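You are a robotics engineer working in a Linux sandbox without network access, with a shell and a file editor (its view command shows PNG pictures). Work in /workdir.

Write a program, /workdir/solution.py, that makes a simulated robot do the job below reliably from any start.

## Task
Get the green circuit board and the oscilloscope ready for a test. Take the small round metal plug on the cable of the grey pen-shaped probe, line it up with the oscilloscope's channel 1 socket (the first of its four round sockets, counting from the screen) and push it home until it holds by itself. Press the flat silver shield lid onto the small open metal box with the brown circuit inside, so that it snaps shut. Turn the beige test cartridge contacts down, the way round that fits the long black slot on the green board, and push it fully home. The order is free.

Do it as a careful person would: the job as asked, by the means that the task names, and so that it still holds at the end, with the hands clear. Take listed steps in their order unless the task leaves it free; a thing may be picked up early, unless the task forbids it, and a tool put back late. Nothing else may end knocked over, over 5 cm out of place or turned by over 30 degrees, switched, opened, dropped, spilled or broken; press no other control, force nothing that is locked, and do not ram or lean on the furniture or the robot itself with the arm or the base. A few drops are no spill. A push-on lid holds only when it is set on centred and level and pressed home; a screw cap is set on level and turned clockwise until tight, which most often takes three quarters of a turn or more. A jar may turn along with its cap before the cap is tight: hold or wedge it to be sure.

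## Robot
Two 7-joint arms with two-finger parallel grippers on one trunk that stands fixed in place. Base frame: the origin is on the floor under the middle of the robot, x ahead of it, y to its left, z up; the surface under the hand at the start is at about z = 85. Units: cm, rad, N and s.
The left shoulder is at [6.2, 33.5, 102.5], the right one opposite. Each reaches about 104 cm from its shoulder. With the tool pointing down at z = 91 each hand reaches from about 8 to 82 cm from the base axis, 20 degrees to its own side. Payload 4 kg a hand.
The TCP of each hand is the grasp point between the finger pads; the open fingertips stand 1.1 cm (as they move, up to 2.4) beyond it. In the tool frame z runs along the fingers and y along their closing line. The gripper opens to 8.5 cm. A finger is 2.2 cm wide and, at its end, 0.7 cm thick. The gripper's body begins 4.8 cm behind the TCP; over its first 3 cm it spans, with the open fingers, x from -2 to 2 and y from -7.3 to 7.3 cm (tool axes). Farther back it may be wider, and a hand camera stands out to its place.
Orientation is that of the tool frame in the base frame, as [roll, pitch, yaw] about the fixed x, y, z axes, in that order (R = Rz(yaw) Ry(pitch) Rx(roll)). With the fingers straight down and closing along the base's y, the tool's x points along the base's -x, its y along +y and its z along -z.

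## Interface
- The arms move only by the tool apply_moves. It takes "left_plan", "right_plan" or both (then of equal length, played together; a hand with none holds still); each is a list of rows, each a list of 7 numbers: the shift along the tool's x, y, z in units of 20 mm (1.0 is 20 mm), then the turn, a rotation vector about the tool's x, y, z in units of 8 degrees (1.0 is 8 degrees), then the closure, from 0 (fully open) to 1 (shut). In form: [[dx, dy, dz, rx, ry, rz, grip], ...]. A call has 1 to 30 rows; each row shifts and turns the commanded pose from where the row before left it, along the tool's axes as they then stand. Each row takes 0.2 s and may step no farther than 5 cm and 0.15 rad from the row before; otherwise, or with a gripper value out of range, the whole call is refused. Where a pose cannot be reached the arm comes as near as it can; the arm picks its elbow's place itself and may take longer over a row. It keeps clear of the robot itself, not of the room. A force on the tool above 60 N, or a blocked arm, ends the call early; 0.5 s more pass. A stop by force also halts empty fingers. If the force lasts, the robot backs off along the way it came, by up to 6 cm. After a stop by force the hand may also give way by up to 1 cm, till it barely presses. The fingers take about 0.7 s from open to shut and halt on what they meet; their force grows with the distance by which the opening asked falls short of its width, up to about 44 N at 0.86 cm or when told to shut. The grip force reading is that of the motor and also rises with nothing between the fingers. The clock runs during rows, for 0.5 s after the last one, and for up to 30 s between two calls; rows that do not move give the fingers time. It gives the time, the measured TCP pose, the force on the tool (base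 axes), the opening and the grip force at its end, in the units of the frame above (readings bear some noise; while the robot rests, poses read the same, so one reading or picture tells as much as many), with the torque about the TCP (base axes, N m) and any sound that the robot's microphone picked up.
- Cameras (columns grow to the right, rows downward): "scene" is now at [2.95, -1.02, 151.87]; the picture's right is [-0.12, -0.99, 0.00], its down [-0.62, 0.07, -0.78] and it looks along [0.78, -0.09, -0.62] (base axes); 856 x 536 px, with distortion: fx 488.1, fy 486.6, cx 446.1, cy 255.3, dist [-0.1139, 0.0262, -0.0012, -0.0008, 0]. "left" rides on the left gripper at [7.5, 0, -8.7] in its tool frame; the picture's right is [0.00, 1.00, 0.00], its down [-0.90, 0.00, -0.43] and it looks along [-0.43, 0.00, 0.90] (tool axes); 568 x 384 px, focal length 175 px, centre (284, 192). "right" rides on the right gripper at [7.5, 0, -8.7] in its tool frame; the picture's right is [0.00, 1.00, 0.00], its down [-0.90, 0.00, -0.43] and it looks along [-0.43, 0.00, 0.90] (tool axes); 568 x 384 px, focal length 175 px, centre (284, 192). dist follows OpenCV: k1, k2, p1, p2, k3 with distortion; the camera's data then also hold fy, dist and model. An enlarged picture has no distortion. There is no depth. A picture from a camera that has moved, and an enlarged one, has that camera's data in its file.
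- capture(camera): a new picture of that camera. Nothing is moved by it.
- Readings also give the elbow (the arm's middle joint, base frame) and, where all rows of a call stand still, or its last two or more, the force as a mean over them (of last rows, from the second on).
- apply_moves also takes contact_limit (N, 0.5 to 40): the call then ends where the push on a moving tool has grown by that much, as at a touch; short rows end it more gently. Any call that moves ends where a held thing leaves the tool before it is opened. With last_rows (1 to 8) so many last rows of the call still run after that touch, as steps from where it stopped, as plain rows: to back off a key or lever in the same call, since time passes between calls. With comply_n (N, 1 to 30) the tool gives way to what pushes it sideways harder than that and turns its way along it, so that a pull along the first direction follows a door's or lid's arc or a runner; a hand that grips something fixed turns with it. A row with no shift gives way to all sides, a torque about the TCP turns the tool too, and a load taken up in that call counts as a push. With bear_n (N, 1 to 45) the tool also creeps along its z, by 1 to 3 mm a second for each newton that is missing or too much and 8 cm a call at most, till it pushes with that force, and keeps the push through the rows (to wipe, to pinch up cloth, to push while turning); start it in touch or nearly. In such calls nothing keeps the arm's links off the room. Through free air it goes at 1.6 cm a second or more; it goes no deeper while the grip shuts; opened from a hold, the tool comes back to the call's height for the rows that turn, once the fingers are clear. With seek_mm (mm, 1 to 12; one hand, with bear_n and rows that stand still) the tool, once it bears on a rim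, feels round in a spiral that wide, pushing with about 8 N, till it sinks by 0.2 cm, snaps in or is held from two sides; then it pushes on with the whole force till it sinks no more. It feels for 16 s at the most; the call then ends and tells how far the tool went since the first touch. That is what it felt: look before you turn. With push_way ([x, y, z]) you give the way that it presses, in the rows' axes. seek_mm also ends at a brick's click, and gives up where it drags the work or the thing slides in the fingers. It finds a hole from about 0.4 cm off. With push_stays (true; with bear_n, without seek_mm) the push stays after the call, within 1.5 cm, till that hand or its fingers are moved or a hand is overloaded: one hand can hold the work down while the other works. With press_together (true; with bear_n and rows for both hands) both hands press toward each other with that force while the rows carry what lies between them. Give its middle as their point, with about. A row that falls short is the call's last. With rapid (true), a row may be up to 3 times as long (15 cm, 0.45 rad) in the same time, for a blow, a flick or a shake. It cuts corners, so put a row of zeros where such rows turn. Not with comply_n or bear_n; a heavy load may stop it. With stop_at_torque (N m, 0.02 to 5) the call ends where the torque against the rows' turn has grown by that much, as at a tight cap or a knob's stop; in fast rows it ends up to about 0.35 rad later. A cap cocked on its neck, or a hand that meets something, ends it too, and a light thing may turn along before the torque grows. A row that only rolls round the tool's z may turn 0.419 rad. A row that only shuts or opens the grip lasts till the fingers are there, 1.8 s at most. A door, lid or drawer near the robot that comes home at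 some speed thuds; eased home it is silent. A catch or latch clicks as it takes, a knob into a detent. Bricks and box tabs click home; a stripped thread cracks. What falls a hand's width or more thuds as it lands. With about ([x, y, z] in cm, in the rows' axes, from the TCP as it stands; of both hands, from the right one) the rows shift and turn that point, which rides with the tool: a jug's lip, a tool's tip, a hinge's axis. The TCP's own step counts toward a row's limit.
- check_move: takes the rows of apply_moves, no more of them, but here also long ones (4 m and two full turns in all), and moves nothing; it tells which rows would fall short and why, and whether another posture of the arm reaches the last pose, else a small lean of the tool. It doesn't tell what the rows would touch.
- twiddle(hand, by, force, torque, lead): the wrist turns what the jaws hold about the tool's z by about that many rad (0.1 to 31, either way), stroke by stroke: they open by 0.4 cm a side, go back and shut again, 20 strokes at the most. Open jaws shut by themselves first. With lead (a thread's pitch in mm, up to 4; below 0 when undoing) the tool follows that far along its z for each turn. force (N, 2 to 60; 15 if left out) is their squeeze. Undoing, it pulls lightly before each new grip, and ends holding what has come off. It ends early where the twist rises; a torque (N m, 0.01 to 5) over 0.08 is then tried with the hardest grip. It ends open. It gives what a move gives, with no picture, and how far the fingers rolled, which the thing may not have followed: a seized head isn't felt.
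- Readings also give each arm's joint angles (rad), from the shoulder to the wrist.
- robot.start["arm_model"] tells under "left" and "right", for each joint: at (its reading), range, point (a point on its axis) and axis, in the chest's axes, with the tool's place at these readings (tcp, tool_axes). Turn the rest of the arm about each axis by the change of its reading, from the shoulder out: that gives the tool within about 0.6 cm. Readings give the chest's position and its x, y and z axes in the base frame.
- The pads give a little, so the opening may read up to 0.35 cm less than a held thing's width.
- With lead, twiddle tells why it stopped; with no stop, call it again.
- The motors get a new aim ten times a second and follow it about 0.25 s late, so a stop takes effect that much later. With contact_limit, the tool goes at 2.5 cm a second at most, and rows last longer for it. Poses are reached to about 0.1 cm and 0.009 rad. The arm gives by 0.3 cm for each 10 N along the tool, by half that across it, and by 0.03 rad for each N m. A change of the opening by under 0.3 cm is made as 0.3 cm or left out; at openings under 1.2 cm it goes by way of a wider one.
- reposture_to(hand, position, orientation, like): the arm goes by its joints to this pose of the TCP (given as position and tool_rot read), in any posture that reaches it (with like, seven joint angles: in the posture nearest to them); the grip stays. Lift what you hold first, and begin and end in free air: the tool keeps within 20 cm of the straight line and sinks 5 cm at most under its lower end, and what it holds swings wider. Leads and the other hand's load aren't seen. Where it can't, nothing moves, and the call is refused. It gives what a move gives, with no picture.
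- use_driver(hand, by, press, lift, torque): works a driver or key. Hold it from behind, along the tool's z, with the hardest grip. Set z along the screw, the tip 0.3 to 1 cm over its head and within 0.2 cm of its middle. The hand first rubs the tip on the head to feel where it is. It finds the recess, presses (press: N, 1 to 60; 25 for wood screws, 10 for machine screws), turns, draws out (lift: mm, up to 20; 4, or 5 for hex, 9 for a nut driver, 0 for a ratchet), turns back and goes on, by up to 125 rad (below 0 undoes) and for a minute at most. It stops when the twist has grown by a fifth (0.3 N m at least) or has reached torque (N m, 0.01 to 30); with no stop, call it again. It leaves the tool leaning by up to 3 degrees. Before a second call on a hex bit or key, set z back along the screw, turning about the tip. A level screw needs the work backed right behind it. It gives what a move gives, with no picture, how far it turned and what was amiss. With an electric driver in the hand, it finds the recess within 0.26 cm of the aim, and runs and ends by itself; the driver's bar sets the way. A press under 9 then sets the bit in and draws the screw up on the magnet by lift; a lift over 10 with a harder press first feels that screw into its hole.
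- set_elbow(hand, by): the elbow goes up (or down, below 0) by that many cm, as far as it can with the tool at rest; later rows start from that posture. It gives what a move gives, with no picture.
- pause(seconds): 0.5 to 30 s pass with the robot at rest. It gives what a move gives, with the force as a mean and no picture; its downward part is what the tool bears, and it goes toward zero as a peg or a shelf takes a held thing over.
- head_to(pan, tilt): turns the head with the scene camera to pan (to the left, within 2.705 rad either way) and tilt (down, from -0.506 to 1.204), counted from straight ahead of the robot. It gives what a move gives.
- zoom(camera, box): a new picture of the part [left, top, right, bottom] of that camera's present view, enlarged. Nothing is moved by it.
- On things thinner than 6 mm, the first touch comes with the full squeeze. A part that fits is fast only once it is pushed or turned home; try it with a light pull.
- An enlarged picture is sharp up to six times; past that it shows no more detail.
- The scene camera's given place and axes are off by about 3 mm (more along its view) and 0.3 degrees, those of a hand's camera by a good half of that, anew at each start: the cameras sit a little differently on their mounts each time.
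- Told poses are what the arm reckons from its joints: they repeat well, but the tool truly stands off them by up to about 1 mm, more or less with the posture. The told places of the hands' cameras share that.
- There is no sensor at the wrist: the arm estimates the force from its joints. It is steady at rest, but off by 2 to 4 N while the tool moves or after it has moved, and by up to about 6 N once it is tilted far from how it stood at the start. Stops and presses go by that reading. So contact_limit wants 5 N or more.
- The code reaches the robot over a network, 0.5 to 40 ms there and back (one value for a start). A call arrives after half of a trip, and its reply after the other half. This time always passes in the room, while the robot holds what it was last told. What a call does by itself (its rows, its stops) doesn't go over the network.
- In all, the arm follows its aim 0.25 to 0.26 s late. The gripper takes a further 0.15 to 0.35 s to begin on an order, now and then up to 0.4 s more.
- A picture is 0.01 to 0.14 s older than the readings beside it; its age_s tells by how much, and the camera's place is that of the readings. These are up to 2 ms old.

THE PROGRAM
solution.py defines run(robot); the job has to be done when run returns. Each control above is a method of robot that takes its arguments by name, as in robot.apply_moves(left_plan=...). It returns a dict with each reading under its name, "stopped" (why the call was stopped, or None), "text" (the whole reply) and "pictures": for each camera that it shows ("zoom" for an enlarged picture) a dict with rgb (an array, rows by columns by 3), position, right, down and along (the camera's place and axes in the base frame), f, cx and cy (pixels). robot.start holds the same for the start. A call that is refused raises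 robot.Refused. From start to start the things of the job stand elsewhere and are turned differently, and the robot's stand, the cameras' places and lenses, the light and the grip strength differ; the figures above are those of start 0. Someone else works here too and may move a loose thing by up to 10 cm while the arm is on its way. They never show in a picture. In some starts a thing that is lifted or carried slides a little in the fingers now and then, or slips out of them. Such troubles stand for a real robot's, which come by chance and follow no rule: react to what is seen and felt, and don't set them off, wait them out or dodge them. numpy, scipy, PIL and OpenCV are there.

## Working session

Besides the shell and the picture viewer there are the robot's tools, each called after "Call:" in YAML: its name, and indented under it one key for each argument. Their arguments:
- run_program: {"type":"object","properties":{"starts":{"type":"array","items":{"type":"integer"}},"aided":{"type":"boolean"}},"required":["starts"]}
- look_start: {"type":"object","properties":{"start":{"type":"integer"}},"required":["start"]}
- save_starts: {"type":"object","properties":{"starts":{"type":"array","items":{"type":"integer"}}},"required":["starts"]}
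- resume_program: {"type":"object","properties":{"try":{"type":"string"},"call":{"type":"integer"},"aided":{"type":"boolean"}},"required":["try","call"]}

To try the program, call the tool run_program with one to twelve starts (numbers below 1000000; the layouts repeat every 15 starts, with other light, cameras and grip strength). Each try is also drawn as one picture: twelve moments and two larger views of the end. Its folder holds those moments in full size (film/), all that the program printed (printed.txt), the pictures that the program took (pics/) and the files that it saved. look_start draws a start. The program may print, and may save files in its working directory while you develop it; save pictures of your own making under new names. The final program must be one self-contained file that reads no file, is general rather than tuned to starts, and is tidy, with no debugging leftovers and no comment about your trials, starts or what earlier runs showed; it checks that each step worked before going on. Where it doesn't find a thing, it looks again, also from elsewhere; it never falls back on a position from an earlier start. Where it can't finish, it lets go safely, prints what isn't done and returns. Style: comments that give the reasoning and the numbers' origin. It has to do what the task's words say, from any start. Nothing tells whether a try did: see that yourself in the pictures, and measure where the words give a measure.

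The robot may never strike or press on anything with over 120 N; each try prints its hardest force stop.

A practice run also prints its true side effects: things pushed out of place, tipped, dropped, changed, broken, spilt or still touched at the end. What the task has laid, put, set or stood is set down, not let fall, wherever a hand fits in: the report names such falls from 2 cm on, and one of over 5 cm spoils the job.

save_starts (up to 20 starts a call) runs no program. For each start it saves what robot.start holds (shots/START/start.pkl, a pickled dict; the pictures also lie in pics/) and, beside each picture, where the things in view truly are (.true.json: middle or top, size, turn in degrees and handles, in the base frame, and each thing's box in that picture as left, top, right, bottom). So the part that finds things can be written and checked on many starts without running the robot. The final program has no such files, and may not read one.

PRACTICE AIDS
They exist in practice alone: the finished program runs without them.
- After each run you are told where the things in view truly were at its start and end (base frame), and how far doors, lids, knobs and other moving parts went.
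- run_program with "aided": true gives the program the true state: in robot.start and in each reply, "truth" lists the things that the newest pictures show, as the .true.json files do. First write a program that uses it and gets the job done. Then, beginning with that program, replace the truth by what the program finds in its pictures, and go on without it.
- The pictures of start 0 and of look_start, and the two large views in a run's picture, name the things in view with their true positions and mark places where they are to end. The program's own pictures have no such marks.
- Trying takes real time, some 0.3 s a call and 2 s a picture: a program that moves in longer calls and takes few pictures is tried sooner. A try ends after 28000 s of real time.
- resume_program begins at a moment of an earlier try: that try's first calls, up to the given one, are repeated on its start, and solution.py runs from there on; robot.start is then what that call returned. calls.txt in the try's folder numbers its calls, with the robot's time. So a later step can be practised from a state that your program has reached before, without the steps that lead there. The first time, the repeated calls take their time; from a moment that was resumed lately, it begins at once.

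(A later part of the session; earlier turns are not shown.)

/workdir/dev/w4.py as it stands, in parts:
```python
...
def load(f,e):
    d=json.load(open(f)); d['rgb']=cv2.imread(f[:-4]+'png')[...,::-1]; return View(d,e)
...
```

Call:
run_program:
  starts: [153,154,155,156,157,158,159,160,161,162,163,164]

```text
start 153: the program ran to its end; ended at 230 s after 158 calls; force stops 0; side effects: none; picture: runs/051_start153/film.png
truly, at the start (base frame, cm): probe plug middle [71.3, -54.0, 85.7], turned -90.0 degrees; oscilloscope middle [96.7, 7.8, 94.3], turned -90.0 degrees; modulator box middle [48.9, 9.5, 86.4], turned 100.0 degrees; circuit board middle [66.7, 5.6, 86.3], turned -90.0 degrees; scrap tin middle [48.5, -14.0, 87.0], turned -90.0 degrees
truly, at the end (base frame, cm): probe plug middle [88.8, 5.9, 88.3], turned -91.0 degrees; oscilloscope middle [96.9, 7.9, 94.3], turned -89.0 degrees; modulator box middle [48.9, 9.5, 86.4], turned 100.0 degrees; circuit board middle [66.7, 5.6, 86.3], turned -90.0 degrees; frequency button middle [91.1, 22.0, 98.4], slid to -0.0 (shut 0.0, open 0.2); peak volts button middle [91.1, 22.0, 96.4], slid to -0.0 (shut 0.0, open 0.2); test cartridge middle [60.2, 4.8, 89.9], turned -90.0 degrees; trace up button middle [91.1, 22.0, 94.4], slid to -0.0 (shut 0.0, open 0.2); auto button middle [91.5, -2.3, 99.2], slid to -0.0 (shut 0.0, open 0.2); volts knob middle [90.9, 1.1, 94.0], turned to 0.0 degrees (shut 0.0, open 270.0); trace down button middle [91.1, 22.0, 92.4], slid to -0.0 (shut 0.0, open 0.2); run stop button middle [91.5, -5.7, 99.2], slid to -0.0 (shut 0.0, open 0.2); timebase knob middle [90.9, -2.7, 94.0], turned to 0.0 degrees (shut 0.0, open 270.0); board power switch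 middle [56.6, 13.3, 87.3], slid to 0.0 (shut 0.0, open 0.5); wire middle [72.0, 19.5, 85.4]; wire middle [71.4, 19.7, 85.4]
truly, parts that move: channel switch slides from 0 (shut) to 4 (open) mm: 0 at the start, 0 to 0 on the way, 0 at the end; reset button slides from 0 (shut) to 2 (open) mm: -0 at the start, -0 to -0 on the way, -0 at the end; board power switch slides from 0 (shut) to 5 (open) mm: 0 at the start, 0 to 0 on the way, 0 at the end; output button slides from 0 (shut) to 2 (open) mm: -0 at the start, -0 to -0 on the way, -0 at the end; voltage dial turns from 0 (shut) to 270 (open) degrees: 0 at the start, 0 to 0 on the way, 0 at the end; power supply switch turns from 0 (shut) to 24 (open) degrees: -0 at the start, -0 to -0 on the way, -0 at the end; timebase knob turns from 0 (shut) to 270 (open) degrees: 0 at the start, 0 to 0 on the way, 0 at the end; trigger level knob turns from 0 (shut) to 270 (open) degrees: 135 at the start, 135 to 135 on the way, 135 at the end
All three steps are done.

start 154: the program ran to its end; ended at 340 s after 224 calls; force stops 0; side effects: none; picture: runs/051_start154/film.png
truly, at the start (base frame, cm): probe plug middle [71.3, -54.0, 85.7], turned -90.0 degrees; oscilloscope middle [96.7, 7.8, 94.3], turned -90.0 degrees; modulator box middle [47.4, 6.1, 86.4], turned 178.0 degrees; circuit board middle [75.7, 7.9, 86.3], turned 6.0 degrees; scrap tin middle [48.5, -14.0, 87.0], turned -90.0 degrees; power connector middle [54.7, 14.6, 86.2], turned -161.0 degrees
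truly, at the end (base frame, cm): probe plug middle [89.0, 5.8, 88.3], turned -90.0 degrees; oscilloscope middle [96.9, 7.9, 94.3], turned -89.0 degrees; modulator box middle [47.4, 6.1, 86.4], turned 178.0 degrees; circuit board middle [75.0, 5.3, 86.3], turned 4.0 degrees; frequency button middle [91.1, 22.0, 98.4], slid to -0.0 (shut 0.0, open 0.2); peak volts button middle [91.1, 22.0, 96.4], slid to -0.0 (shut 0.0, open 0.2); test cartridge middle [76.3, -1.4, 89.9], turned 4.0 degrees; trace up button middle [91.1, 22.0, 94.4], slid to -0.0 (shut 0.0, open 0.2); auto button middle [91.6, -2.3, 99.2], slid to -0.0 (shut 0.0, open 0.2); trace down button middle [91.1, 22.0, 92.4], slid to -0.0 (shut 0.0, open 0.2); volts knob middle [91.0, 1.1, 94.0], turned to 0.0 degrees (shut 0.0, open 270.0); run stop button middle [91.7, -5.7, 99.2], slid to -0.0 (shut 0.0, open 0.2); wire middle [60.9, 10.1, 85.4]; timebase knob middle [91.0, -2.7, 94.0], turned to 0.0 degrees (shut 0.0, open 270.0); wire middle [61.0, 10.7, 85.4]; wire middle [60.7, 10.3, 85.4]
truly, parts that move: channel switch slides from 0 (shut) to 4 (open) mm: -0 at the start, -0 to -0 on the way, 0 at the end; output button slides from 0 (shut) to 2 (open) mm: -0 at the start, -0 to -0 on the way, -0 at the end; voltage dial turns from 0 (shut) to 270 (open) degrees: 0 at the start, 0 to 0 on the way, 0 at the end; power supply switch turns from 0 (shut) to 24 (open) degrees: -0 at the start, -0 to -0 on the way, -0 at the end; volts knob turns from 0 (shut) to 270 (open) degrees: 0 at the start, 0 to 0 on the way, 0 at the end; timebase knob turns from 0 (shut) to 270 (open) degrees: 0 at the start, 0 to 0 on the way, 0 at the end; auto button slides from 0 (shut) to 2 (open) mm: -0 at the start,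 -0 to -0 on the way, -0 at the end; trigger level knob turns from 0 (shut) to 270 (open) degrees: 135 at the start, 135 to 135 on the way, 135 at the end
Trouble: stopped in row 6 (left hand): the held thing left the tool; the commanded pose is now the measured one.
Trouble: stopped in row 7 (left hand): the held thing left the tool; the commanded pose is now the measured one.
Trouble: the left hand missed the lid.
All three steps are done.

start 155: the program ran to its end; ended at 249 s after 182 calls; force stops 0; side effects: none; picture: runs/051_start155/film.png
truly, at the start (base frame, cm): probe plug middle [71.3, -59.0, 85.7], turned -90.0 degrees; oscilloscope middle [96.7, 2.8, 94.3], turned -90.0 degrees; modulator box middle [64.0, 28.6, 86.4], turned 46.0 degrees; circuit board middle [66.7, 0.6, 86.3], turned -90.0 degrees; scrap tin middle [48.5, -19.0, 87.0], turned -90.0 degrees
truly, at the end (base frame, cm): probe plug middle [89.0, 0.8, 88.3], turned -90.0 degrees; oscilloscope middle [97.0, 2.9, 94.3], turned -88.0 degrees; modulator box middle [56.0, 28.1, 86.4], turned 43.0 degrees; circuit board middle [66.8, 0.7, 86.3], turned -90.0 degrees; frequency button middle [91.0, 17.0, 98.4], slid to -0.0 (shut 0.0, open 0.2); peak volts button middle [91.0, 17.0, 96.4], slid to -0.0 (shut 0.0, open 0.2); test cartridge middle [60.3, -0.1, 89.9], turned -90.0 degrees; trace up button middle [91.0, 17.0, 94.4], slid to -0.0 (shut 0.0, open 0.2); auto button middle [91.7, -7.3, 99.2], slid to -0.0 (shut 0.0, open 0.2); volts knob middle [91.0, -3.9, 94.0], turned to 0.0 degrees (shut 0.0, open 270.0); run stop button middle [91.8, -10.7, 99.2], slid to -0.0 (shut 0.0, open 0.2); timebase knob middle [91.1, -7.7, 94.0], turned to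 0.0 degrees (shut 0.0, open 270.0); oscilloscope power button middle [91.1, 15.6, 88.0], slid to -0.0 (shut 0.0, open 0.2); board power switch middle [56.7, 8.4, 87.3], slid to 0.0 (shut 0.0, open 0.5); wire middle [72.0, 14.6, 85.4]; wire middle [71.4, 14.8, 85.4]
truly, parts that move: reset button slides from 0 (shut) to 2 (open) mm: -0 at the start, -0 to -0 on the way, -0 at the end; board power switch slides from 0 (shut) to 5 (open) mm: 0 at the start, 0 to 0 on the way, 0 at the end; channel switch slides from 0 (shut) to 4 (open) mm: 0 at the start, 0 to 0 on the way, 0 at the end; output button slides from 0 (shut) to 2 (open) mm: -0 at the start, -0 to -0 on the way, -0 at the end; voltage dial turns from 0 (shut) to 270 (open) degrees: 0 at the start, 0 to 0 on the way, 0 at the end; extractor switch turns from 0 (shut) to 24 (open) degrees: -0 at the start, -0 to -0 on the way, -0 at the end; timebase knob turns from 0 (shut) to 270 (open) degrees: 0 at the start, 0 to 0 on the way, 0 at the end; volts knob turns from 0 (shut) to 270 (open) degrees: 0 at the start, 0 to 0 on the way, 0 at the end
All three steps are done.

start 156: the program ran to its end; ended at 275 s after 195 calls; force stops 0; side effects: none; picture: runs/051_start156/film.png
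truly, at the start (base frame, cm): probe plug middle [71.3, -54.0, 85.7], turned -90.0 degrees; oscilloscope middle [96.6, 7.8, 94.3], turned -90.0 degrees; modulator box middle [63.5, 26.3, 86.4], turned 177.0 degrees; circuit board middle [66.7, 5.6, 86.3], turned -90.0 degrees; scrap tin middle [48.5, -14.0, 87.0], turned -90.0 degrees; board power switch middle [56.6, 13.3, 87.3], slid to 0.0 (shut 0.0, open 0.5)
truly, at the end (base frame, cm): probe plug middle [88.9, 5.9, 88.3], turned -90.0 degrees; oscilloscope middle [96.9, 7.9, 94.3], turned -89.0 degrees; modulator box middle [63.7, 36.0, 86.4], turned 168.0 degrees; circuit board middle [66.7, 5.6, 86.3], turned -90.0 degrees; frequency button middle [91.1, 22.0, 98.4], slid to -0.0 (shut 0.0, open 0.2); peak volts button middle [91.1, 22.0, 96.4], slid to -0.0 (shut 0.0, open 0.2); test cartridge middle [60.2, 4.8, 89.9], turned -90.0 degrees; trace up button middle [91.1, 22.0, 94.4], slid to -0.0 (shut 0.0, open 0.2); auto button middle [91.5, -2.3, 99.2], slid to -0.0 (shut 0.0, open 0.2); volts knob middle [90.8, 1.1, 94.0], turned to 0.0 degrees (shut 0.0, open 270.0); trace down button middle [91.1, 22.0, 92.4], slid to -0.0 (shut 0.0, open 0.2); run stop button middle [91.5, -5.7, 99.2], slid to -0.0 (shut 0.0, open 0.2); timebase knob middle [90.9, -2.7, 94.0], turned to 0.0 degrees (shut 0.0, open 270.0); oscilloscope power button middle [91.1, 20.6, 88.0], slid to -0.0 (shut 0.0, open 0.2); board power switch middle [56.7, 13.4, 87.3], slid to 0.0 (shut 0.0, open 0.5); wire middle [72.0, 19.6, 85.4]
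truly, parts that move: board power switch slides from 0 (shut) to 5 (open) mm: 0 at the start, 0 to 0 on the way, 0 at the end; reset button slides from 0 (shut) to 2 (open) mm: -0 at the start, -0 to -0 on the way, -0 at the end; channel switch slides from 0 (shut) to 4 (open) mm: 0 at the start, 0 to 0 on the way, 0 at the end; oscilloscope power button slides from 0 (shut) to 2 (open) mm: -0 at the start, -0 to -0 on the way, -0 at the end; output button slides from 0 (shut) to 2 (open) mm: -0 at the start, -0 to -0 on the way, -0 at the end; voltage dial turns from 0 (shut) to 270 (open) degrees: 0 at the start, 0 to 0 on the way, 0 at the end; extractor switch turns from 0 (shut) to 24 (open) degrees: -0 at the start, -0 to -0 on the way, -0 at the end; volts knob turns from 0 (shut) to 270 (open) degrees: 0 at the start, 0 to 0 on the way, 0 at the end
Trouble: stopped in row 8 (left hand): the held thing left the tool; the commanded pose is now the measured one.
Trouble: the left hand missed the lid.
All three steps are done.

start 157: the program ran to its end; ended at 229 s after 160 calls; force stops 0; side effects: none; picture: runs/051_start157/film.png
truly, at the start (base frame, cm): probe plug middle [71.3, -54.0, 85.7], turned -90.0 degrees; oscilloscope middle [96.7, 7.8, 94.3], turned -90.0 degrees; modulator box middle [51.4, 37.1, 86.4], turned -51.0 degrees; circuit board middle [66.7, 5.6, 86.3], turned -90.0 degrees; scrap tin middle [48.5, -14.0, 87.0], turned -90.0 degrees
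truly, at the end (base frame, cm): probe plug middle [89.1, 5.8, 88.3], turned -90.0 degrees; oscilloscope middle [97.0, 7.9, 94.3], turned -89.0 degrees; modulator box middle [51.4, 37.1, 86.4], turned -51.0 degrees; circuit board middle [66.7, 5.6, 86.3], turned -90.0 degrees; frequency button middle [91.1, 22.0, 98.4], slid to -0.0 (shut 0.0, open 0.2); peak volts button middle [91.1, 22.0, 96.4], slid to -0.0 (shut 0.0, open 0.2); test cartridge middle [60.2, 4.8, 89.9], turned -90.0 degrees; trace up button middle [91.1, 22.0, 94.4], slid to -0.0 (shut 0.0, open 0.2); auto button middle [91.7, -2.3, 99.2], slid to -0.0 (shut 0.0, open 0.2); volts knob middle [91.0, 1.1, 94.0], turned to 0.0 degrees (shut 0.0, open 270.0); run stop button middle [91.8, -5.7, 99.2], slid to -0.0 (shut 0.0, open 0.2); timebase knob middle [91.1, -2.7, 94.0], turned to 0.0 degrees (shut 0.0, open 270.0); board power switch middle [56.6, 13.3, 87.3], slid to 0.0 (shut 0.0, open 0.5); wire middle [72.0, 19.5, 85.4]; wire middle [71.4, 19.7, 85.4]; wire middle [71.6, 20.0, 85.4]
truly, parts that move: reset button slides from 0 (shut) to 2 (open) mm: -0 at the start, -0 to -0 on the way, -0 at the end; board power switch slides from 0 (shut) to 5 (open) mm: 0 at the start, 0 to 0 on the way, 0 at the end; channel switch slides from 0 (shut) to 4 (open) mm: 0 at the start, 0 to 0 on the way, 0 at the end; output button slides from 0 (shut) to 2 (open) mm: -0 at the start, -0 to -0 on the way, -0 at the end; voltage dial turns from 0 (shut) to 270 (open) degrees: 0 at the start, 0 to 0 on the way, 0 at the end; extractor switch turns from 0 (shut) to 24 (open) degrees: -0 at the start, -0 to -0 on the way, -0 at the end; volts knob turns from 0 (shut) to 270 (open) degrees: 0 at the start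, 0 to 0 on the way, 0 at the end; auto button slides from 0 (shut) to 2 (open) mm: -0 at the start, -0 to -0 on the way, -0 at the end
All three steps are done.

start 158: the program ran to its end; ended at 226 s after 157 calls; force stops 0; side effects: none; picture: runs/051_start158/film.png
truly, at the start (base frame, cm): probe plug middle [71.3, -64.0, 85.7], turned -90.0 degrees; oscilloscope middle [96.6, -2.2, 94.3], turned -90.0 degrees; modulator box middle [47.7, 23.2, 86.4], turned 67.0 degrees; circuit board middle [66.7, -4.4, 86.3], turned -90.0 degrees; scrap tin middle [48.5, -24.0, 87.0], turned -90.0 degrees; board power switch middle [56.6, 3.3, 87.3], slid to 0.0 (shut 0.0, open 0.5)
truly, at the end (base frame, cm): probe plug middle [88.9, -4.2, 88.3], turned -90.0 degrees; oscilloscope middle [96.9, -2.1, 94.3], turned -89.0 degrees; modulator box middle [47.7, 23.2, 86.4], turned 67.0 degrees; circuit board middle [66.7, -4.4, 86.3], turned -90.0 degrees; frequency button middle [91.0, 12.0, 98.4], slid to -0.0 (shut 0.0, open 0.2); peak volts button middle [91.0, 12.0, 96.4], slid to -0.0 (shut 0.0, open 0.2); test cartridge middle [60.2, -5.2, 89.9], turned -91.0 degrees; trace up button middle [91.0, 12.0, 94.4], slid to -0.0 (shut 0.0, open 0.2); auto button middle [91.6, -12.3, 99.2], slid to -0.0 (shut 0.0, open 0.2); trace down button middle [91.0, 12.0, 92.4], slid to -0.0 (shut 0.0, open 0.2); volts knob middle [90.9, -8.9, 94.0], turned to -0.0 degrees (shut 0.0, open 270.0); run stop button middle [91.7, -15.7, 99.2], slid to -0.0 (shut 0.0, open 0.2); timebase knob middle [91.0, -12.7, 94.0], turned to -0.0 degrees (shut 0.0, open 270.0); oscilloscope power button middle [91.1, 10.6, 88.0], slid to -0.0 (shut 0.0, open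 0.2); board power switch middle [56.7, 3.3, 87.3], slid to -0.0 (shut 0.0, open 0.5); wire middle [72.0, 9.5, 85.4]
truly, parts that move: board power switch slides from 0 (shut) to 5 (open) mm: 0 at the start, 0 to 0 on the way, -0 at the end; channel switch slides from 0 (shut) to 4 (open) mm: 0 at the start, 0 to 0 on the way, 0 at the end; reset button slides from 0 (shut) to 2 (open) mm: -0 at the start, -0 to -0 on the way, -0 at the end; voltage dial turns from 0 (shut) to 270 (open) degrees: 0 at the start, 0 to 0 on the way, 0 at the end; extractor switch turns from 0 (shut) to 24 (open) degrees: -0 at the start, -0 to -0 on the way, -0 at the end; meter dial turns from 0 (shut) to 270 (open) degrees: 0 at the start, 0 to 0 on the way, 0 at the end; output button slides from 0 (shut) to 2 (open) mm: -0 at the start, -0 to -0 on the way, -0 at the end; volts knob turns from 0 (shut) to 270 (open) degrees: 0 at the start, 0 to 0 on the way, -0 at the end
All three steps are done.

start 159: the program ran to its end; ended at 230 s after 156 calls; force stops 0; side effects: none; picture: runs/051_start159/film.png
truly, at the start (base frame, cm): probe plug middle [71.3, -54.0, 85.7], turned -90.0 degrees; oscilloscope middle [96.7, 7.8, 94.3], turned -90.0 degrees; modulator box middle [65.1, 37.3, 86.4], turned -142.0 degrees; circuit board middle [66.7, 5.6, 86.3], turned -90.0 degrees; scrap tin middle [48.5, -14.0, 87.0], turned -90.0 degrees; board power switch middle [56.6, 13.3, 87.3], slid to 0.0 (shut 0.0, open 0.5)
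truly, at the end (base frame, cm): probe plug middle [88.8, 5.9, 88.3], turned -90.0 degrees; oscilloscope middle [96.8, 7.8, 94.3], turned -89.0 degrees; modulator box middle [65.1, 37.3, 86.4], turned -142.0 degrees; circuit board middle [66.7, 5.6, 86.3], turned -90.0 degrees; frequency button middle [91.1, 22.0, 98.4], slid to -0.0 (shut 0.0, open 0.2); peak volts button middle [91.1, 22.0, 96.4], slid to -0.0 (shut 0.0, open 0.2); test cartridge middle [60.2, 4.8, 89.9], turned -90.0 degrees; trace up button middle [91.1, 22.0, 94.4], slid to -0.0 (shut 0.0, open 0.2); auto button middle [91.3, -2.3, 99.2], slid to -0.0 (shut 0.0, open 0.2); volts knob middle [90.7, 1.1, 94.0], turned to 0.0 degrees (shut 0.0, open 270.0); trace down button middle [91.1, 22.0, 92.4], slid to -0.0 (shut 0.0, open 0.2); run stop button middle [91.4, -5.7, 99.2], slid to -0.0 (shut 0.0, open 0.2); timebase knob middle [90.8, -2.7, 94.0], turned to 0.0 degrees (shut 0.0, open 270.0); board power switch middle [56.7, 13.4, 87.3], slid to 0.0 (shut 0.0, open 0.5); wire middle [72.0, 19.5, 85.4]; wire middle [71.4, 19.7, 85.4]
truly, parts that move: board power switch slides from 0 (shut) to 5 (open) mm: 0 at the start, 0 to 0 on the way, 0 at the end; reset button slides from 0 (shut) to 2 (open) mm: -0 at the start, -0 to -0 on the way, -0 at the end; channel switch slides from 0 (shut) to 4 (open) mm: 0 at the start, 0 to 0 on the way, 0 at the end; output button slides from 0 (shut) to 2 (open) mm: -0 at the start, -0 to -0 on the way, -0 at the end; voltage dial turns from 0 (shut) to 270 (open) degrees: 0 at the start, 0 to 0 on the way, 0 at the end; extractor switch turns from 0 (shut) to 24 (open) degrees: -0 at the start, -0 to -0 on the way, -0 at the end; timebase knob turns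 from 0 (shut) to 270 (open) degrees: 0 at the start, 0 to 0 on the way, 0 at the end; volts knob turns from 0 (shut) to 270 (open) degrees: 0 at the start, 0 to 0 on the way, 0 at the end
All three steps are done.

start 160: the program ran to its end; ended at 225 s after 162 calls; force stops 0; side effects: none; picture: runs/051_start160/film.png
truly, at the start (base frame, cm): probe plug middle [71.3, -49.0, 85.7], turned -90.0 degrees; oscilloscope middle [96.7, 12.8, 94.3], turned -90.0 degrees; modulator box middle [63.7, 36.0, 86.4], turned 104.0 degrees; circuit board middle [66.7, 10.6, 86.3], turned -90.0 degrees; scrap tin middle [48.5, -9.0, 87.0], turned -90.0 degrees; board power switch middle [56.6, 18.3, 87.3], slid to 0.0 (shut 0.0, open 0.5)
truly, at the end (base frame, cm): probe plug middle [89.0, 10.9, 88.3], turned -90.0 degrees; oscilloscope middle [97.0, 12.9, 94.3], turned -89.0 degrees; modulator box middle [63.8, 36.0, 86.4], turned 104.0 degrees; circuit board middle [66.7, 10.6, 86.3], turned -90.0 degrees; frequency button middle [91.1, 27.0, 98.4], slid to -0.0 (shut 0.0, open 0.2); peak volts button middle [91.1, 27.0, 96.4], slid to -0.0 (shut 0.0, open 0.2); test cartridge middle [60.2, 9.8, 89.9], turned -90.0 degrees; trace up button middle [91.1, 27.0, 94.4], slid to -0.0 (shut 0.0, open 0.2); auto button middle [91.6, 2.7, 99.2], slid to -0.0 (shut 0.0, open 0.2); volts knob middle [91.0, 6.1, 94.0], turned to 0.0 degrees (shut 0.0, open 270.0); run stop button middle [91.7, -0.7, 99.2], slid to -0.0 (shut 0.0, open 0.2); timebase knob middle [91.1, 2.3, 94.0], turned to 0.0 degrees (shut 0.0, open 270.0); board power switch middle [56.6, 18.3, 87.3], slid to 0.0 (shut 0.0, open 0.5); reset button middle [56.5, 3.3, 86.7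], slid to -0.0 (shut 0.0, open 0.2); wire middle [72.0, 24.5, 85.4]; wire middle [71.4, 24.7, 85.4]
truly, parts that move: board power switch slides from 0 (shut) to 5 (open) mm: 0 at the start, 0 to 0 on the way, 0 at the end; reset button slides from 0 (shut) to 2 (open) mm: -0 at the start, -0 to -0 on the way, -0 at the end; oscilloscope power button slides from 0 (shut) to 2 (open) mm: -0 at the start, -0 to -0 on the way, -0 at the end; channel switch slides from 0 (shut) to 4 (open) mm: 0 at the start, 0 to 0 on the way, 0 at the end; output button slides from 0 (shut) to 2 (open) mm: -0 at the start, -0 to -0 on the way, -0 at the end; voltage dial turns from 0 (shut) to 270 (open) degrees: 0 at the start, 0 to 0 on the way, 0 at the end; extractor switch turns from 0 (shut) to 24 (open) degrees: -0 at the start, -0 to -0 on the way, -0 at the end; auto button slides from 0 (shut) to 2 (open) mm: -0 at the start, -0 to -0 on the way, -0 at the end
All three steps are done.

start 161: the program ran to its end; ended at 332 s after 236 calls; force stops 0; side effects: none; picture: runs/051_start161/film.png
truly, at the start (base frame, cm): probe plug middle [71.3, -49.0, 85.7], turned -90.0 degrees; oscilloscope middle [96.7, 12.8, 94.3], turned -90.0 degrees; modulator box middle [52.2, 29.8, 86.4], turned 14.0 degrees; circuit board middle [69.8, 8.7, 86.3], turned -89.0 degrees; scrap tin middle [48.5, -9.0, 87.0], turned -90.0 degrees
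truly, at the end (base frame, cm): probe plug middle [88.9, 10.8, 88.2], turned -90.0 degrees; oscilloscope middle [96.9, 12.9, 94.3], turned -89.0 degrees; modulator box middle [49.6, 31.3, 86.4], turned 11.0 degrees; circuit board middle [69.8, 8.7, 86.3], turned -89.0 degrees; frequency button middle [91.1, 27.0, 98.4], slid to -0.0 (shut 0.0, open 0.2); test cartridge middle [63.3, 7.7, 89.9], turned -89.0 degrees; peak volts button middle [91.1, 27.0, 96.4], slid to -0.0 (shut 0.0, open 0.2); trace up button middle [91.1, 27.0, 94.4], slid to -0.0 (shut 0.0, open 0.2); auto button middle [91.5, 2.7, 99.2], slid to -0.0 (shut 0.0, open 0.2); volts knob middle [90.9, 6.1, 94.0], turned to 0.0 degrees (shut 0.0, open 270.0); board power switch middle [59.6, 16.2, 87.3], slid to 0.0 (shut 0.0, open 0.5); run stop button middle [91.5, -0.7, 99.2], slid to -0.0 (shut 0.0, open 0.2); timebase knob middle [90.9, 2.3, 94.0], turned to 0.0 degrees (shut 0.0, open 270.0); wire middle [74.2, 22.8, 85.4]; wire middle [74.9, 22.7, 85.4]; wire middle [74.5, 23.1, 85.4]
truly, parts that move: reset button slides from 0 (shut) to 2 (open) mm: -0 at the start, -0 to -0 on the way, -0 at the end; board power switch slides from 0 (shut) to 5 (open) mm: 0 at the start, 0 to 0 on the way, 0 at the end; channel switch slides from 0 (shut) to 4 (open) mm: 0 at the start, 0 to 0 on the way, 0 at the end; output button slides from 0 (shut) to 2 (open) mm: -0 at the start, -0 to -0 on the way, -0 at the end; voltage dial turns from 0 (shut) to 270 (open) degrees: 0 at the start, 0 to 0 on the way, 0 at the end; extractor switch turns from 0 (shut) to 24 (open) degrees: -0 at the start, -0 to -0 on the way, -0 at the end; power supply switch turns from 0 (shut) to 24 (open) degrees: -0 at the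 start, -0 to -0 on the way, -0 at the end; timebase knob turns from 0 (shut) to 270 (open) degrees: 0 at the start, 0 to 0 on the way, 0 at the end
Trouble: stopped in row 16 (left hand): the held thing left the tool; the commanded pose is now the measured one.
Trouble: the left hand missed the lid.
Trouble: stopped in row 5 (left hand): the held thing left the tool; the commanded pose is now the measured one.
All three steps are done.

start 162: the program ran to its end; ended at 221 s after 161 calls; force stops 0; side effects: none; picture: runs/051_start162/film.png
truly, at the start (base frame, cm): probe plug middle [71.3, -54.0, 85.7], turned -90.0 degrees; oscilloscope middle [96.7, 7.8, 94.3], turned -90.0 degrees; modulator box middle [56.5, 33.9, 86.4], turned -31.0 degrees; circuit board middle [66.7, 5.6, 86.3], turned -90.0 degrees; scrap tin middle [48.5, -14.0, 87.0], turned -90.0 degrees; reset button middle [56.5, -1.7, 86.7], slid to -0.0 (shut 0.0, open 0.2); board power switch middle [56.6, 13.3, 87.3], slid to 0.0 (shut 0.0, open 0.5)
truly, at the end (base frame, cm): probe plug middle [89.1, 5.8, 88.3], turned -90.0 degrees; oscilloscope middle [97.0, 7.9, 94.3], turned -88.0 degrees; modulator box middle [56.7, 34.0, 86.4], turned -31.0 degrees; circuit board middle [66.8, 5.6, 86.3], turned -90.0 degrees; frequency button middle [91.1, 22.0, 98.4], slid to -0.0 (shut 0.0, open 0.2); peak volts button middle [91.1, 22.0, 96.4], slid to -0.0 (shut 0.0, open 0.2); test cartridge middle [60.2, 4.8, 89.9], turned -90.0 degrees; trace up button middle [91.1, 22.0, 94.4], slid to -0.0 (shut 0.0, open 0.2); auto button middle [91.7, -2.3, 99.2], slid to -0.0 (shut 0.0, open 0.2); trace down button middle [91.1, 22.0, 92.4], slid to -0.0 (shut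 0.0, open 0.2); volts knob middle [91.1, 1.1, 94.0], turned to 0.0 degrees (shut 0.0, open 270.0); run stop button middle [91.8, -5.7, 99.2], slid to -0.0 (shut 0.0, open 0.2); timebase knob middle [91.2, -2.7, 94.0], turned to 0.0 degrees (shut 0.0, open 270.0); oscilloscope power button middle [91.1, 20.6, 88.0], slid to -0.0 (shut 0.0, open 0.2); board power switch middle [56.7, 13.3, 87.3], slid to 0.0 (shut 0.0, open 0.5); wire middle [72.0, 19.5, 85.4]
truly, parts that move: reset button slides from 0 (shut) to 2 (open) mm: -0 at the start, -0 to -0 on the way, -0 at the end; board power switch slides from 0 (shut) to 5 (open) mm: 0 at the start, 0 to 0 on the way, 0 at the end; channel switch slides from 0 (shut) to 4 (open) mm: 0 at the start, 0 to 0 on the way, 0 at the end; output button slides from 0 (shut) to 2 (open) mm: -0 at the start, -0 to -0 on the way, -0 at the end; oscilloscope power button slides from 0 (shut) to 2 (open) mm: -0 at the start, -0 to -0 on the way, -0 at the end; voltage dial turns from 0 (shut) to 270 (open) degrees: 0 at the start, 0 to 0 on the way, 0 at the end; extractor switch turns from 0 (shut) to 24 (open) degrees: -0 at the start, -0 to -0 on the way, -0 at the end; volts knob turns from 0 (shut) to 270 (open) degrees: 0 at the start, 0 to 0 on the way, 0 at the end
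All three steps are done.

start 163: the program ran to its end; ended at 257 s after 162 calls; force stops 0; side effects: none; picture: runs/051_start163/film.png
truly, at the start (base frame, cm): probe plug middle [71.3, -54.0, 85.7], turned -90.0 degrees; oscilloscope middle [96.7, 7.8, 94.3], turned -90.0 degrees; modulator box middle [59.2, 32.5, 86.4], turned -175.0 degrees; circuit board middle [71.4, 6.0, 86.3], turned 2.0 degrees; scrap tin middle [48.5, -14.0, 87.0], turned -90.0 degrees; power connector middle [51.0, 14.4, 86.2], turned -166.0 degrees; wire middle [56.2, 10.2, 85.4]; wire middle [56.9, 10.5, 85.4]; wire middle [57.3, 10.9, 85.4]; wire middle [57.2, 10.3, 85.4]
truly, at the end (base frame, cm): probe plug middle [88.9, 5.8, 88.4], turned -91.0 degrees; oscilloscope middle [96.9, 7.8, 94.3], turned -89.0 degrees; modulator box middle [59.3, 32.5, 86.4], turned -175.0 degrees; circuit board middle [71.5, 6.0, 86.3], turned 2.0 degrees; frequency button middle [91.0, 22.0, 98.4], slid to -0.0 (shut 0.0, open 0.2); test cartridge middle [72.4, -0.5, 89.9], turned 2.0 degrees; peak volts button middle [91.0, 22.0, 96.4], slid to -0.0 (shut 0.0, open 0.2); trace up button middle [91.0, 22.0, 94.4], slid to -0.0 (shut 0.0, open 0.2); auto button middle [91.5, -2.3, 99.2], slid to -0.0 (shut 0.0, open 0.2); trace down button middle [91.0, 22.0, 92.4], slid to -0.0 (shut 0.0, open 0.2); volts knob middle [90.8, 1.1, 94.0], turned to 0.0 degrees (shut 0.0, open 270.0); run stop button middle [91.5, -5.7, 99.2], slid to -0.0 (shut 0.0, open 0.2); board power switch middle [64.1, -4.3, 87.3], slid to -0.0 (shut 0.0, open 0.5); timebase knob middle [90.9, -2.7, 94.0], turned to 0.0 degrees (shut 0.0, open 270.0); oscilloscope power button middle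 [91.1, 20.6, 88.0], slid to -0.0 (shut 0.0, open 0.2); trigger level knob middle [91.0, -6.2, 94.0], turned to 135.0 degrees (shut 0.0, open 270.0)
truly, parts that move: channel switch slides from 0 (shut) to 4 (open) mm: 0 at the start, 0 to 0 on the way, 0 at the end; output button slides from 0 (shut) to 2 (open) mm: -0 at the start, -0 to -0 on the way, -0 at the end; extractor switch turns from 0 (shut) to 24 (open) degrees: -0 at the start, -0 to -0 on the way, -0 at the end; voltage dial turns from 0 (shut) to 270 (open) degrees: 0 at the start, 0 to 0 on the way, 0 at the end; timebase knob turns from 0 (shut) to 270 (open) degrees: 0 at the start, 0 to 0 on the way, 0 at the end; volts knob turns from 0 (shut) to 270 (open) degrees: 0 at the start, 0 to 0 on the way, 0 at the end; trigger level knob turns from 0 (shut) to 270 (open) degrees: 135 at the start, 135 to 135 on the way, 135 at the end; auto button slides from 0 (shut) to 2 (open) mm: -0 at the start, -0 to -0 on the way, -0 at the end
All three steps are done.

start 164: the program ran to its end; ended at 223 s after 159 calls; force stops 0; side effects: none; picture: runs/051_start164/film.png
truly, at the start (base frame, cm): probe plug middle [71.3, -54.0, 85.7], turned -90.0 degrees; oscilloscope middle [96.7, 7.8, 94.3], turned -90.0 degrees; modulator box middle [60.0, 27.6, 86.4], turned -25.0 degrees; circuit board middle [69.1, 4.2, 86.3], turned -86.0 degrees; scrap tin middle [48.5, -14.0, 87.0], turned -90.0 degrees
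truly, at the end (base frame, cm): probe plug middle [88.9, 5.8, 88.3], turned -90.0 degrees; oscilloscope middle [96.9, 7.8, 94.3], turned -89.0 degrees; modulator box middle [60.0, 27.6, 86.4], turned -25.0 degrees; circuit board middle [69.1, 4.2, 86.3], turned -86.0 degrees; frequency button middle [91.1, 22.0, 98.4], slid to -0.0 (shut 0.0, open 0.2); peak volts button middle [91.1, 22.0, 96.4], slid to -0.0 (shut 0.0, open 0.2); test cartridge middle [62.7, 3.0, 89.9], turned -86.0 degrees; trace up button middle [91.1, 22.0, 94.4], slid to -0.0 (shut 0.0, open 0.2); auto button middle [91.4, -2.3, 99.2], slid to -0.0 (shut 0.0, open 0.2); trace down button middle [91.1, 22.0, 92.4], slid to -0.0 (shut 0.0, open 0.2); volts knob middle [90.8, 1.1, 94.0], turned to 0.0 degrees (shut 0.0, open 270.0); run stop button middle [91.4, -5.7, 99.2], slid to -0.0 (shut 0.0, open 0.2); board power switch middle [58.6, 11.3, 87.3], slid to 0.0 (shut 0.0, open 0.5); timebase knob middle [90.8, -2.7, 94.0], turned to 0.0 degrees (shut 0.0, open 270.0); wire middle [72.8, 18.6, 85.4]; wire middle [73.5, 18.5, 85.4]
truly, parts that move: reset button slides from 0 (shut) to 2 (open) mm: -0 at the start, -0 to -0 on the way, -0 at the end; channel switch slides from 0 (shut) to 4 (open) mm: 0 at the start, 0 to 0 on the way, 0 at the end; board power switch slides from 0 (shut) to 5 (open) mm: 0 at the start, 0 to 0 on the way, 0 at the end; output button slides from 0 (shut) to 2 (open) mm: -0 at the start, -0 to -0 on the way, -0 at the end; voltage dial turns from 0 (shut) to 270 (open) degrees: 0 at the start, 0 to 0 on the way, 0 at the end; extractor switch turns from 0 (shut) to 24 (open) degrees: -0 at the start, -0 to -0 on the way, -0 at the end; timebase knob turns from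 0 (shut) to 270 (open) degrees: 0 at the start, 0 to 0 on the way, 0 at the end; trigger level knob turns from 0 (shut) to 270 (open) degrees: 135 at the start, 135 to 135 on the way, 135 at the end
All three steps are done.
```

```bash
cd /workdir && python3 dev/ends.py 051 && cat dev/ends.py
```

```text
# montage of the pictures taken after each release: ends.py RUN
import sys, glob, json, cv2, numpy as np
rows=[]
for d in sorted(glob.glob(f'runs/{sys.argv[1]}_start*')):
    fs=sorted(glob.glob(d+'/pics/*_zoom.json')); P=[np.array(json.load(open(f))['position']) for f in fs]
    hand=[i for i,p in enumerate(P) if p[2]<140]
    cart=[i for i in hand if P[i][0]>72 and P[i][1]>36 and 0.05<json.load(open(fs[i]))['along'][0]<0.25 and json.load(open(fs[i]))['along'][2]<-0.96]
    plug=[i for i in hand if P[i][1]<-42 and P[i][0]>50]
    # the lid's is the last hand picture before the first run of pictures at the cartridge
    c0=[i for i in cart if json.load(open(fs[i]))['f']<520][0] if cart else 0
    pick=[max(i for i in hand if i<c0), max(i for i in hand if i<plug[0]), hand[-1]]
    ims=[cv2.resize(cv2.imread(fs[i].replace('.json','.png')),(270,183),interpolation=cv2.INTER_AREA) for i in pick]
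    cv2.putText(ims[0],d.split('start')[-1],(4,16),0,0.6,(0,0,0),3); cv2.putText(ims[0],d.split('start')[-1],(4,16),0,0.6,(0,255,255),1)
    rows.append(np.hstack(ims))
if len(rows)%2: rows.append(np.zeros_like(rows[0]))
cv2.imwrite('view/m.png',np.vstack([np.hstack(rows[i:i+2]) for i in range(0,len(rows),2)]))
```

View /workdir/view/m.png

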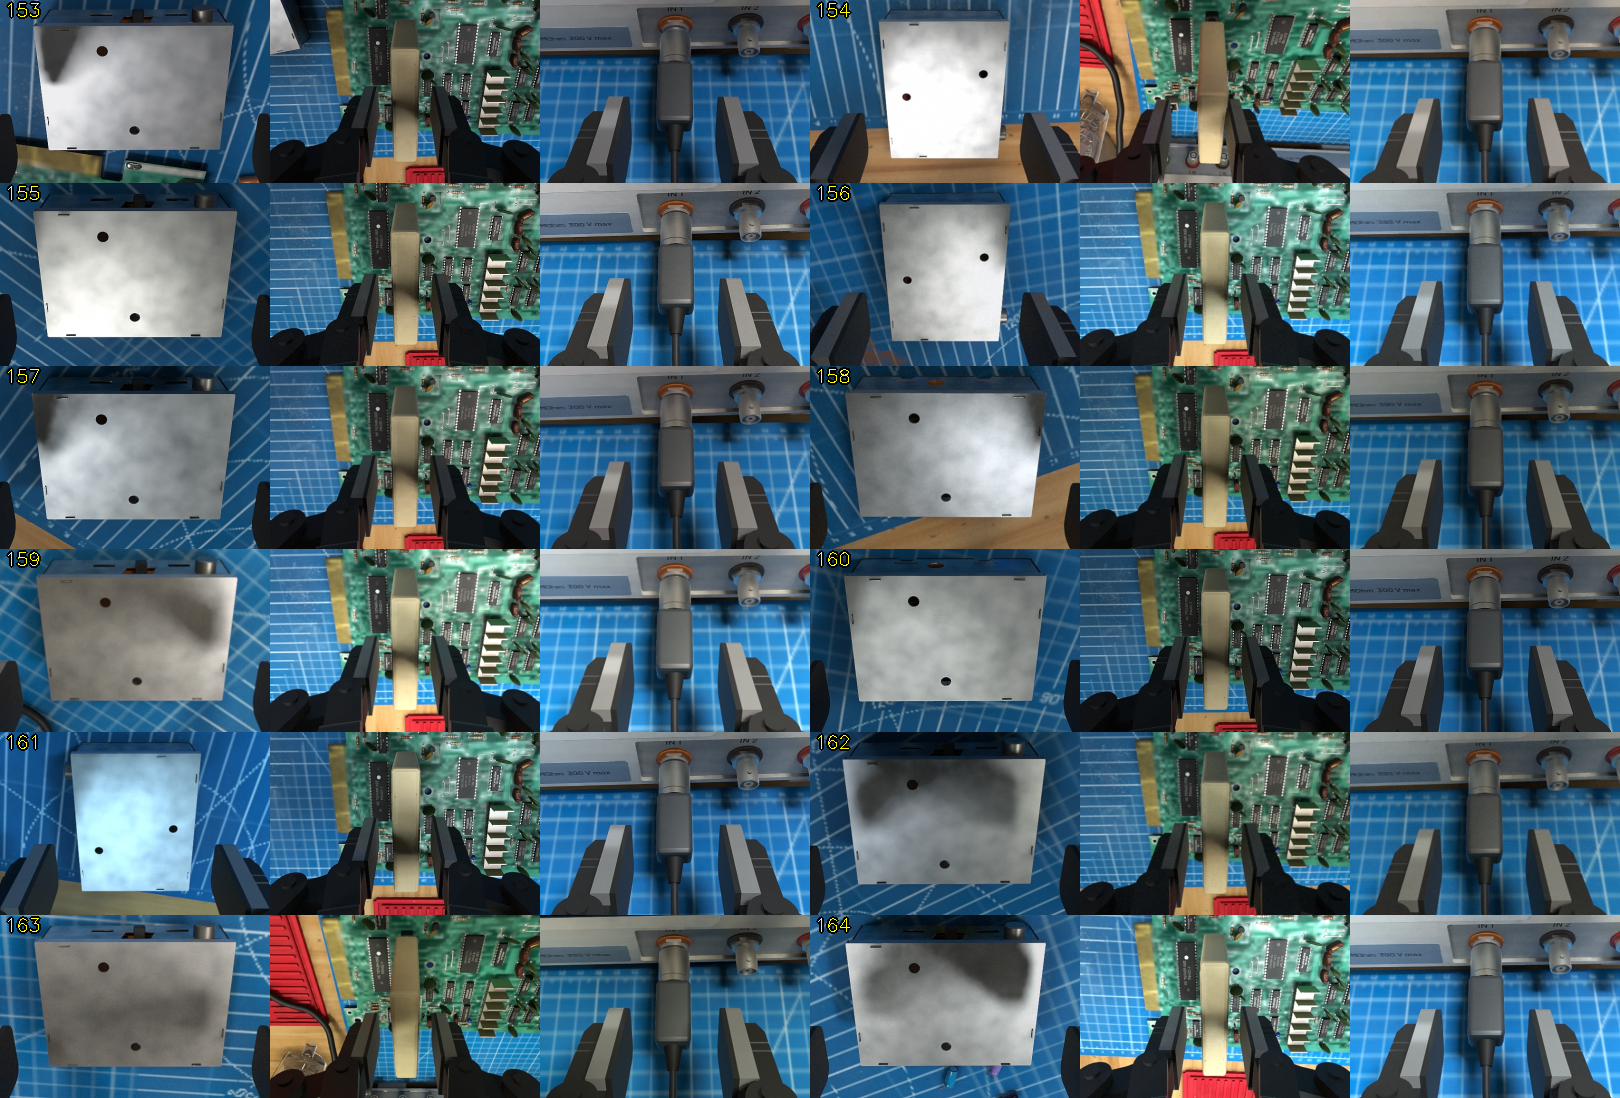

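View /workdir/runs/051_start156/film.png

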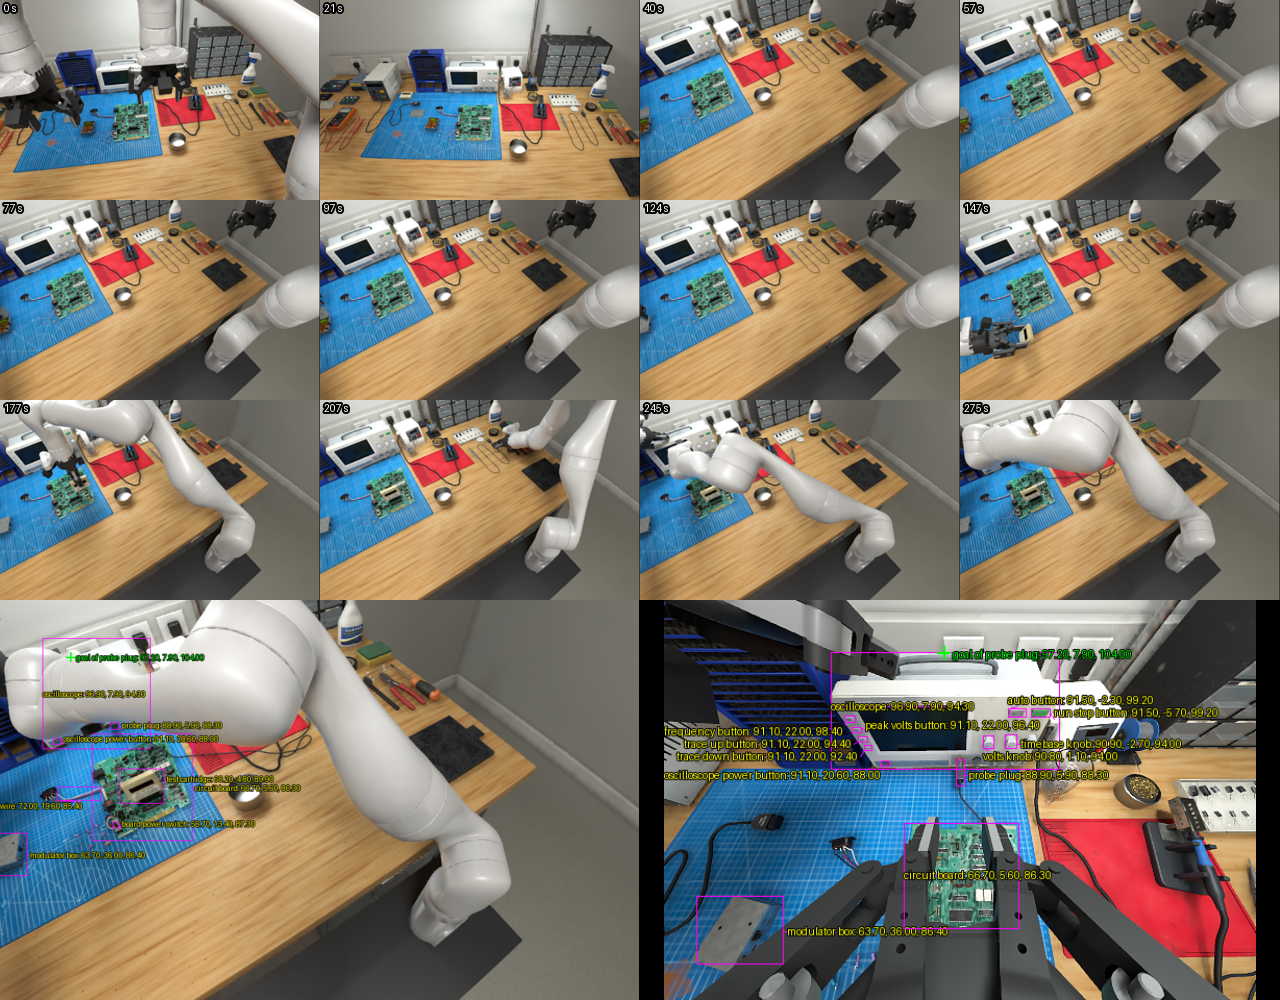

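```bash
cd /workdir && cat > /tmp/boxcheck.py <<'E'
import glob, json, cv2, numpy as np
S={155:((64.0,28.6),(56.0,28.1)),156:((63.5,26.3),(63.7,36.0)),161:((52.2,29.8),(49.6,31.3))}
rows=[]
for s,(a,b) in S.items():
    fs=sorted(glob.glob(f'runs/051_start{s}/pics/*_zoom.json'))
    J=[json.load(open(f)) for f in fs]
    head=[i for i,j in enumerate(J) if j['position'][2]>140]
    last_survey=head[6]
    hands=[i for i in range(last_survey+1,len(J)) if J[i]['position'][2]<140][:3]
    def proj(j,p):
        d=np.array(p)-j['position']; z=d@j['along']
        return int(j['cx']+j['f']*(d@j['right'])/z), int(j['cy']+j['f']*(d@j['down'])/z)
    tile=min(head[1:7],key=lambda i: np.hypot(*(np.array(proj(J[i],(*a,87.4)))-(J[i]['cx'],J[i]['cy']))))
    ims=[]
    for i in [tile]+hands:
        im=cv2.imread(fs[i].replace('.json','.png'))
        cv2.drawMarker(im,proj(J[i],(*a,87.4)),(0,0,255),0,30,3); cv2.drawMarker(im,proj(J[i],(*b,87.4)),(0,255,0),1,30,3)
        im=cv2.resize(im,(380,256),interpolation=cv2.INTER_AREA)
        cv2.putText(im,f"{s} {fs[i].split('/')[-1][:3]} z={J[i]['position'][2]:.0f}",(4,18),0,0.6,(0,255,255),2); ims.append(im)
    rows.append(np.hstack(ims))
cv2.imwrite('view/boxmove.png',np.vstack(rows))
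E
python3 /tmp/boxcheck.py
```

```text
(no output)
```

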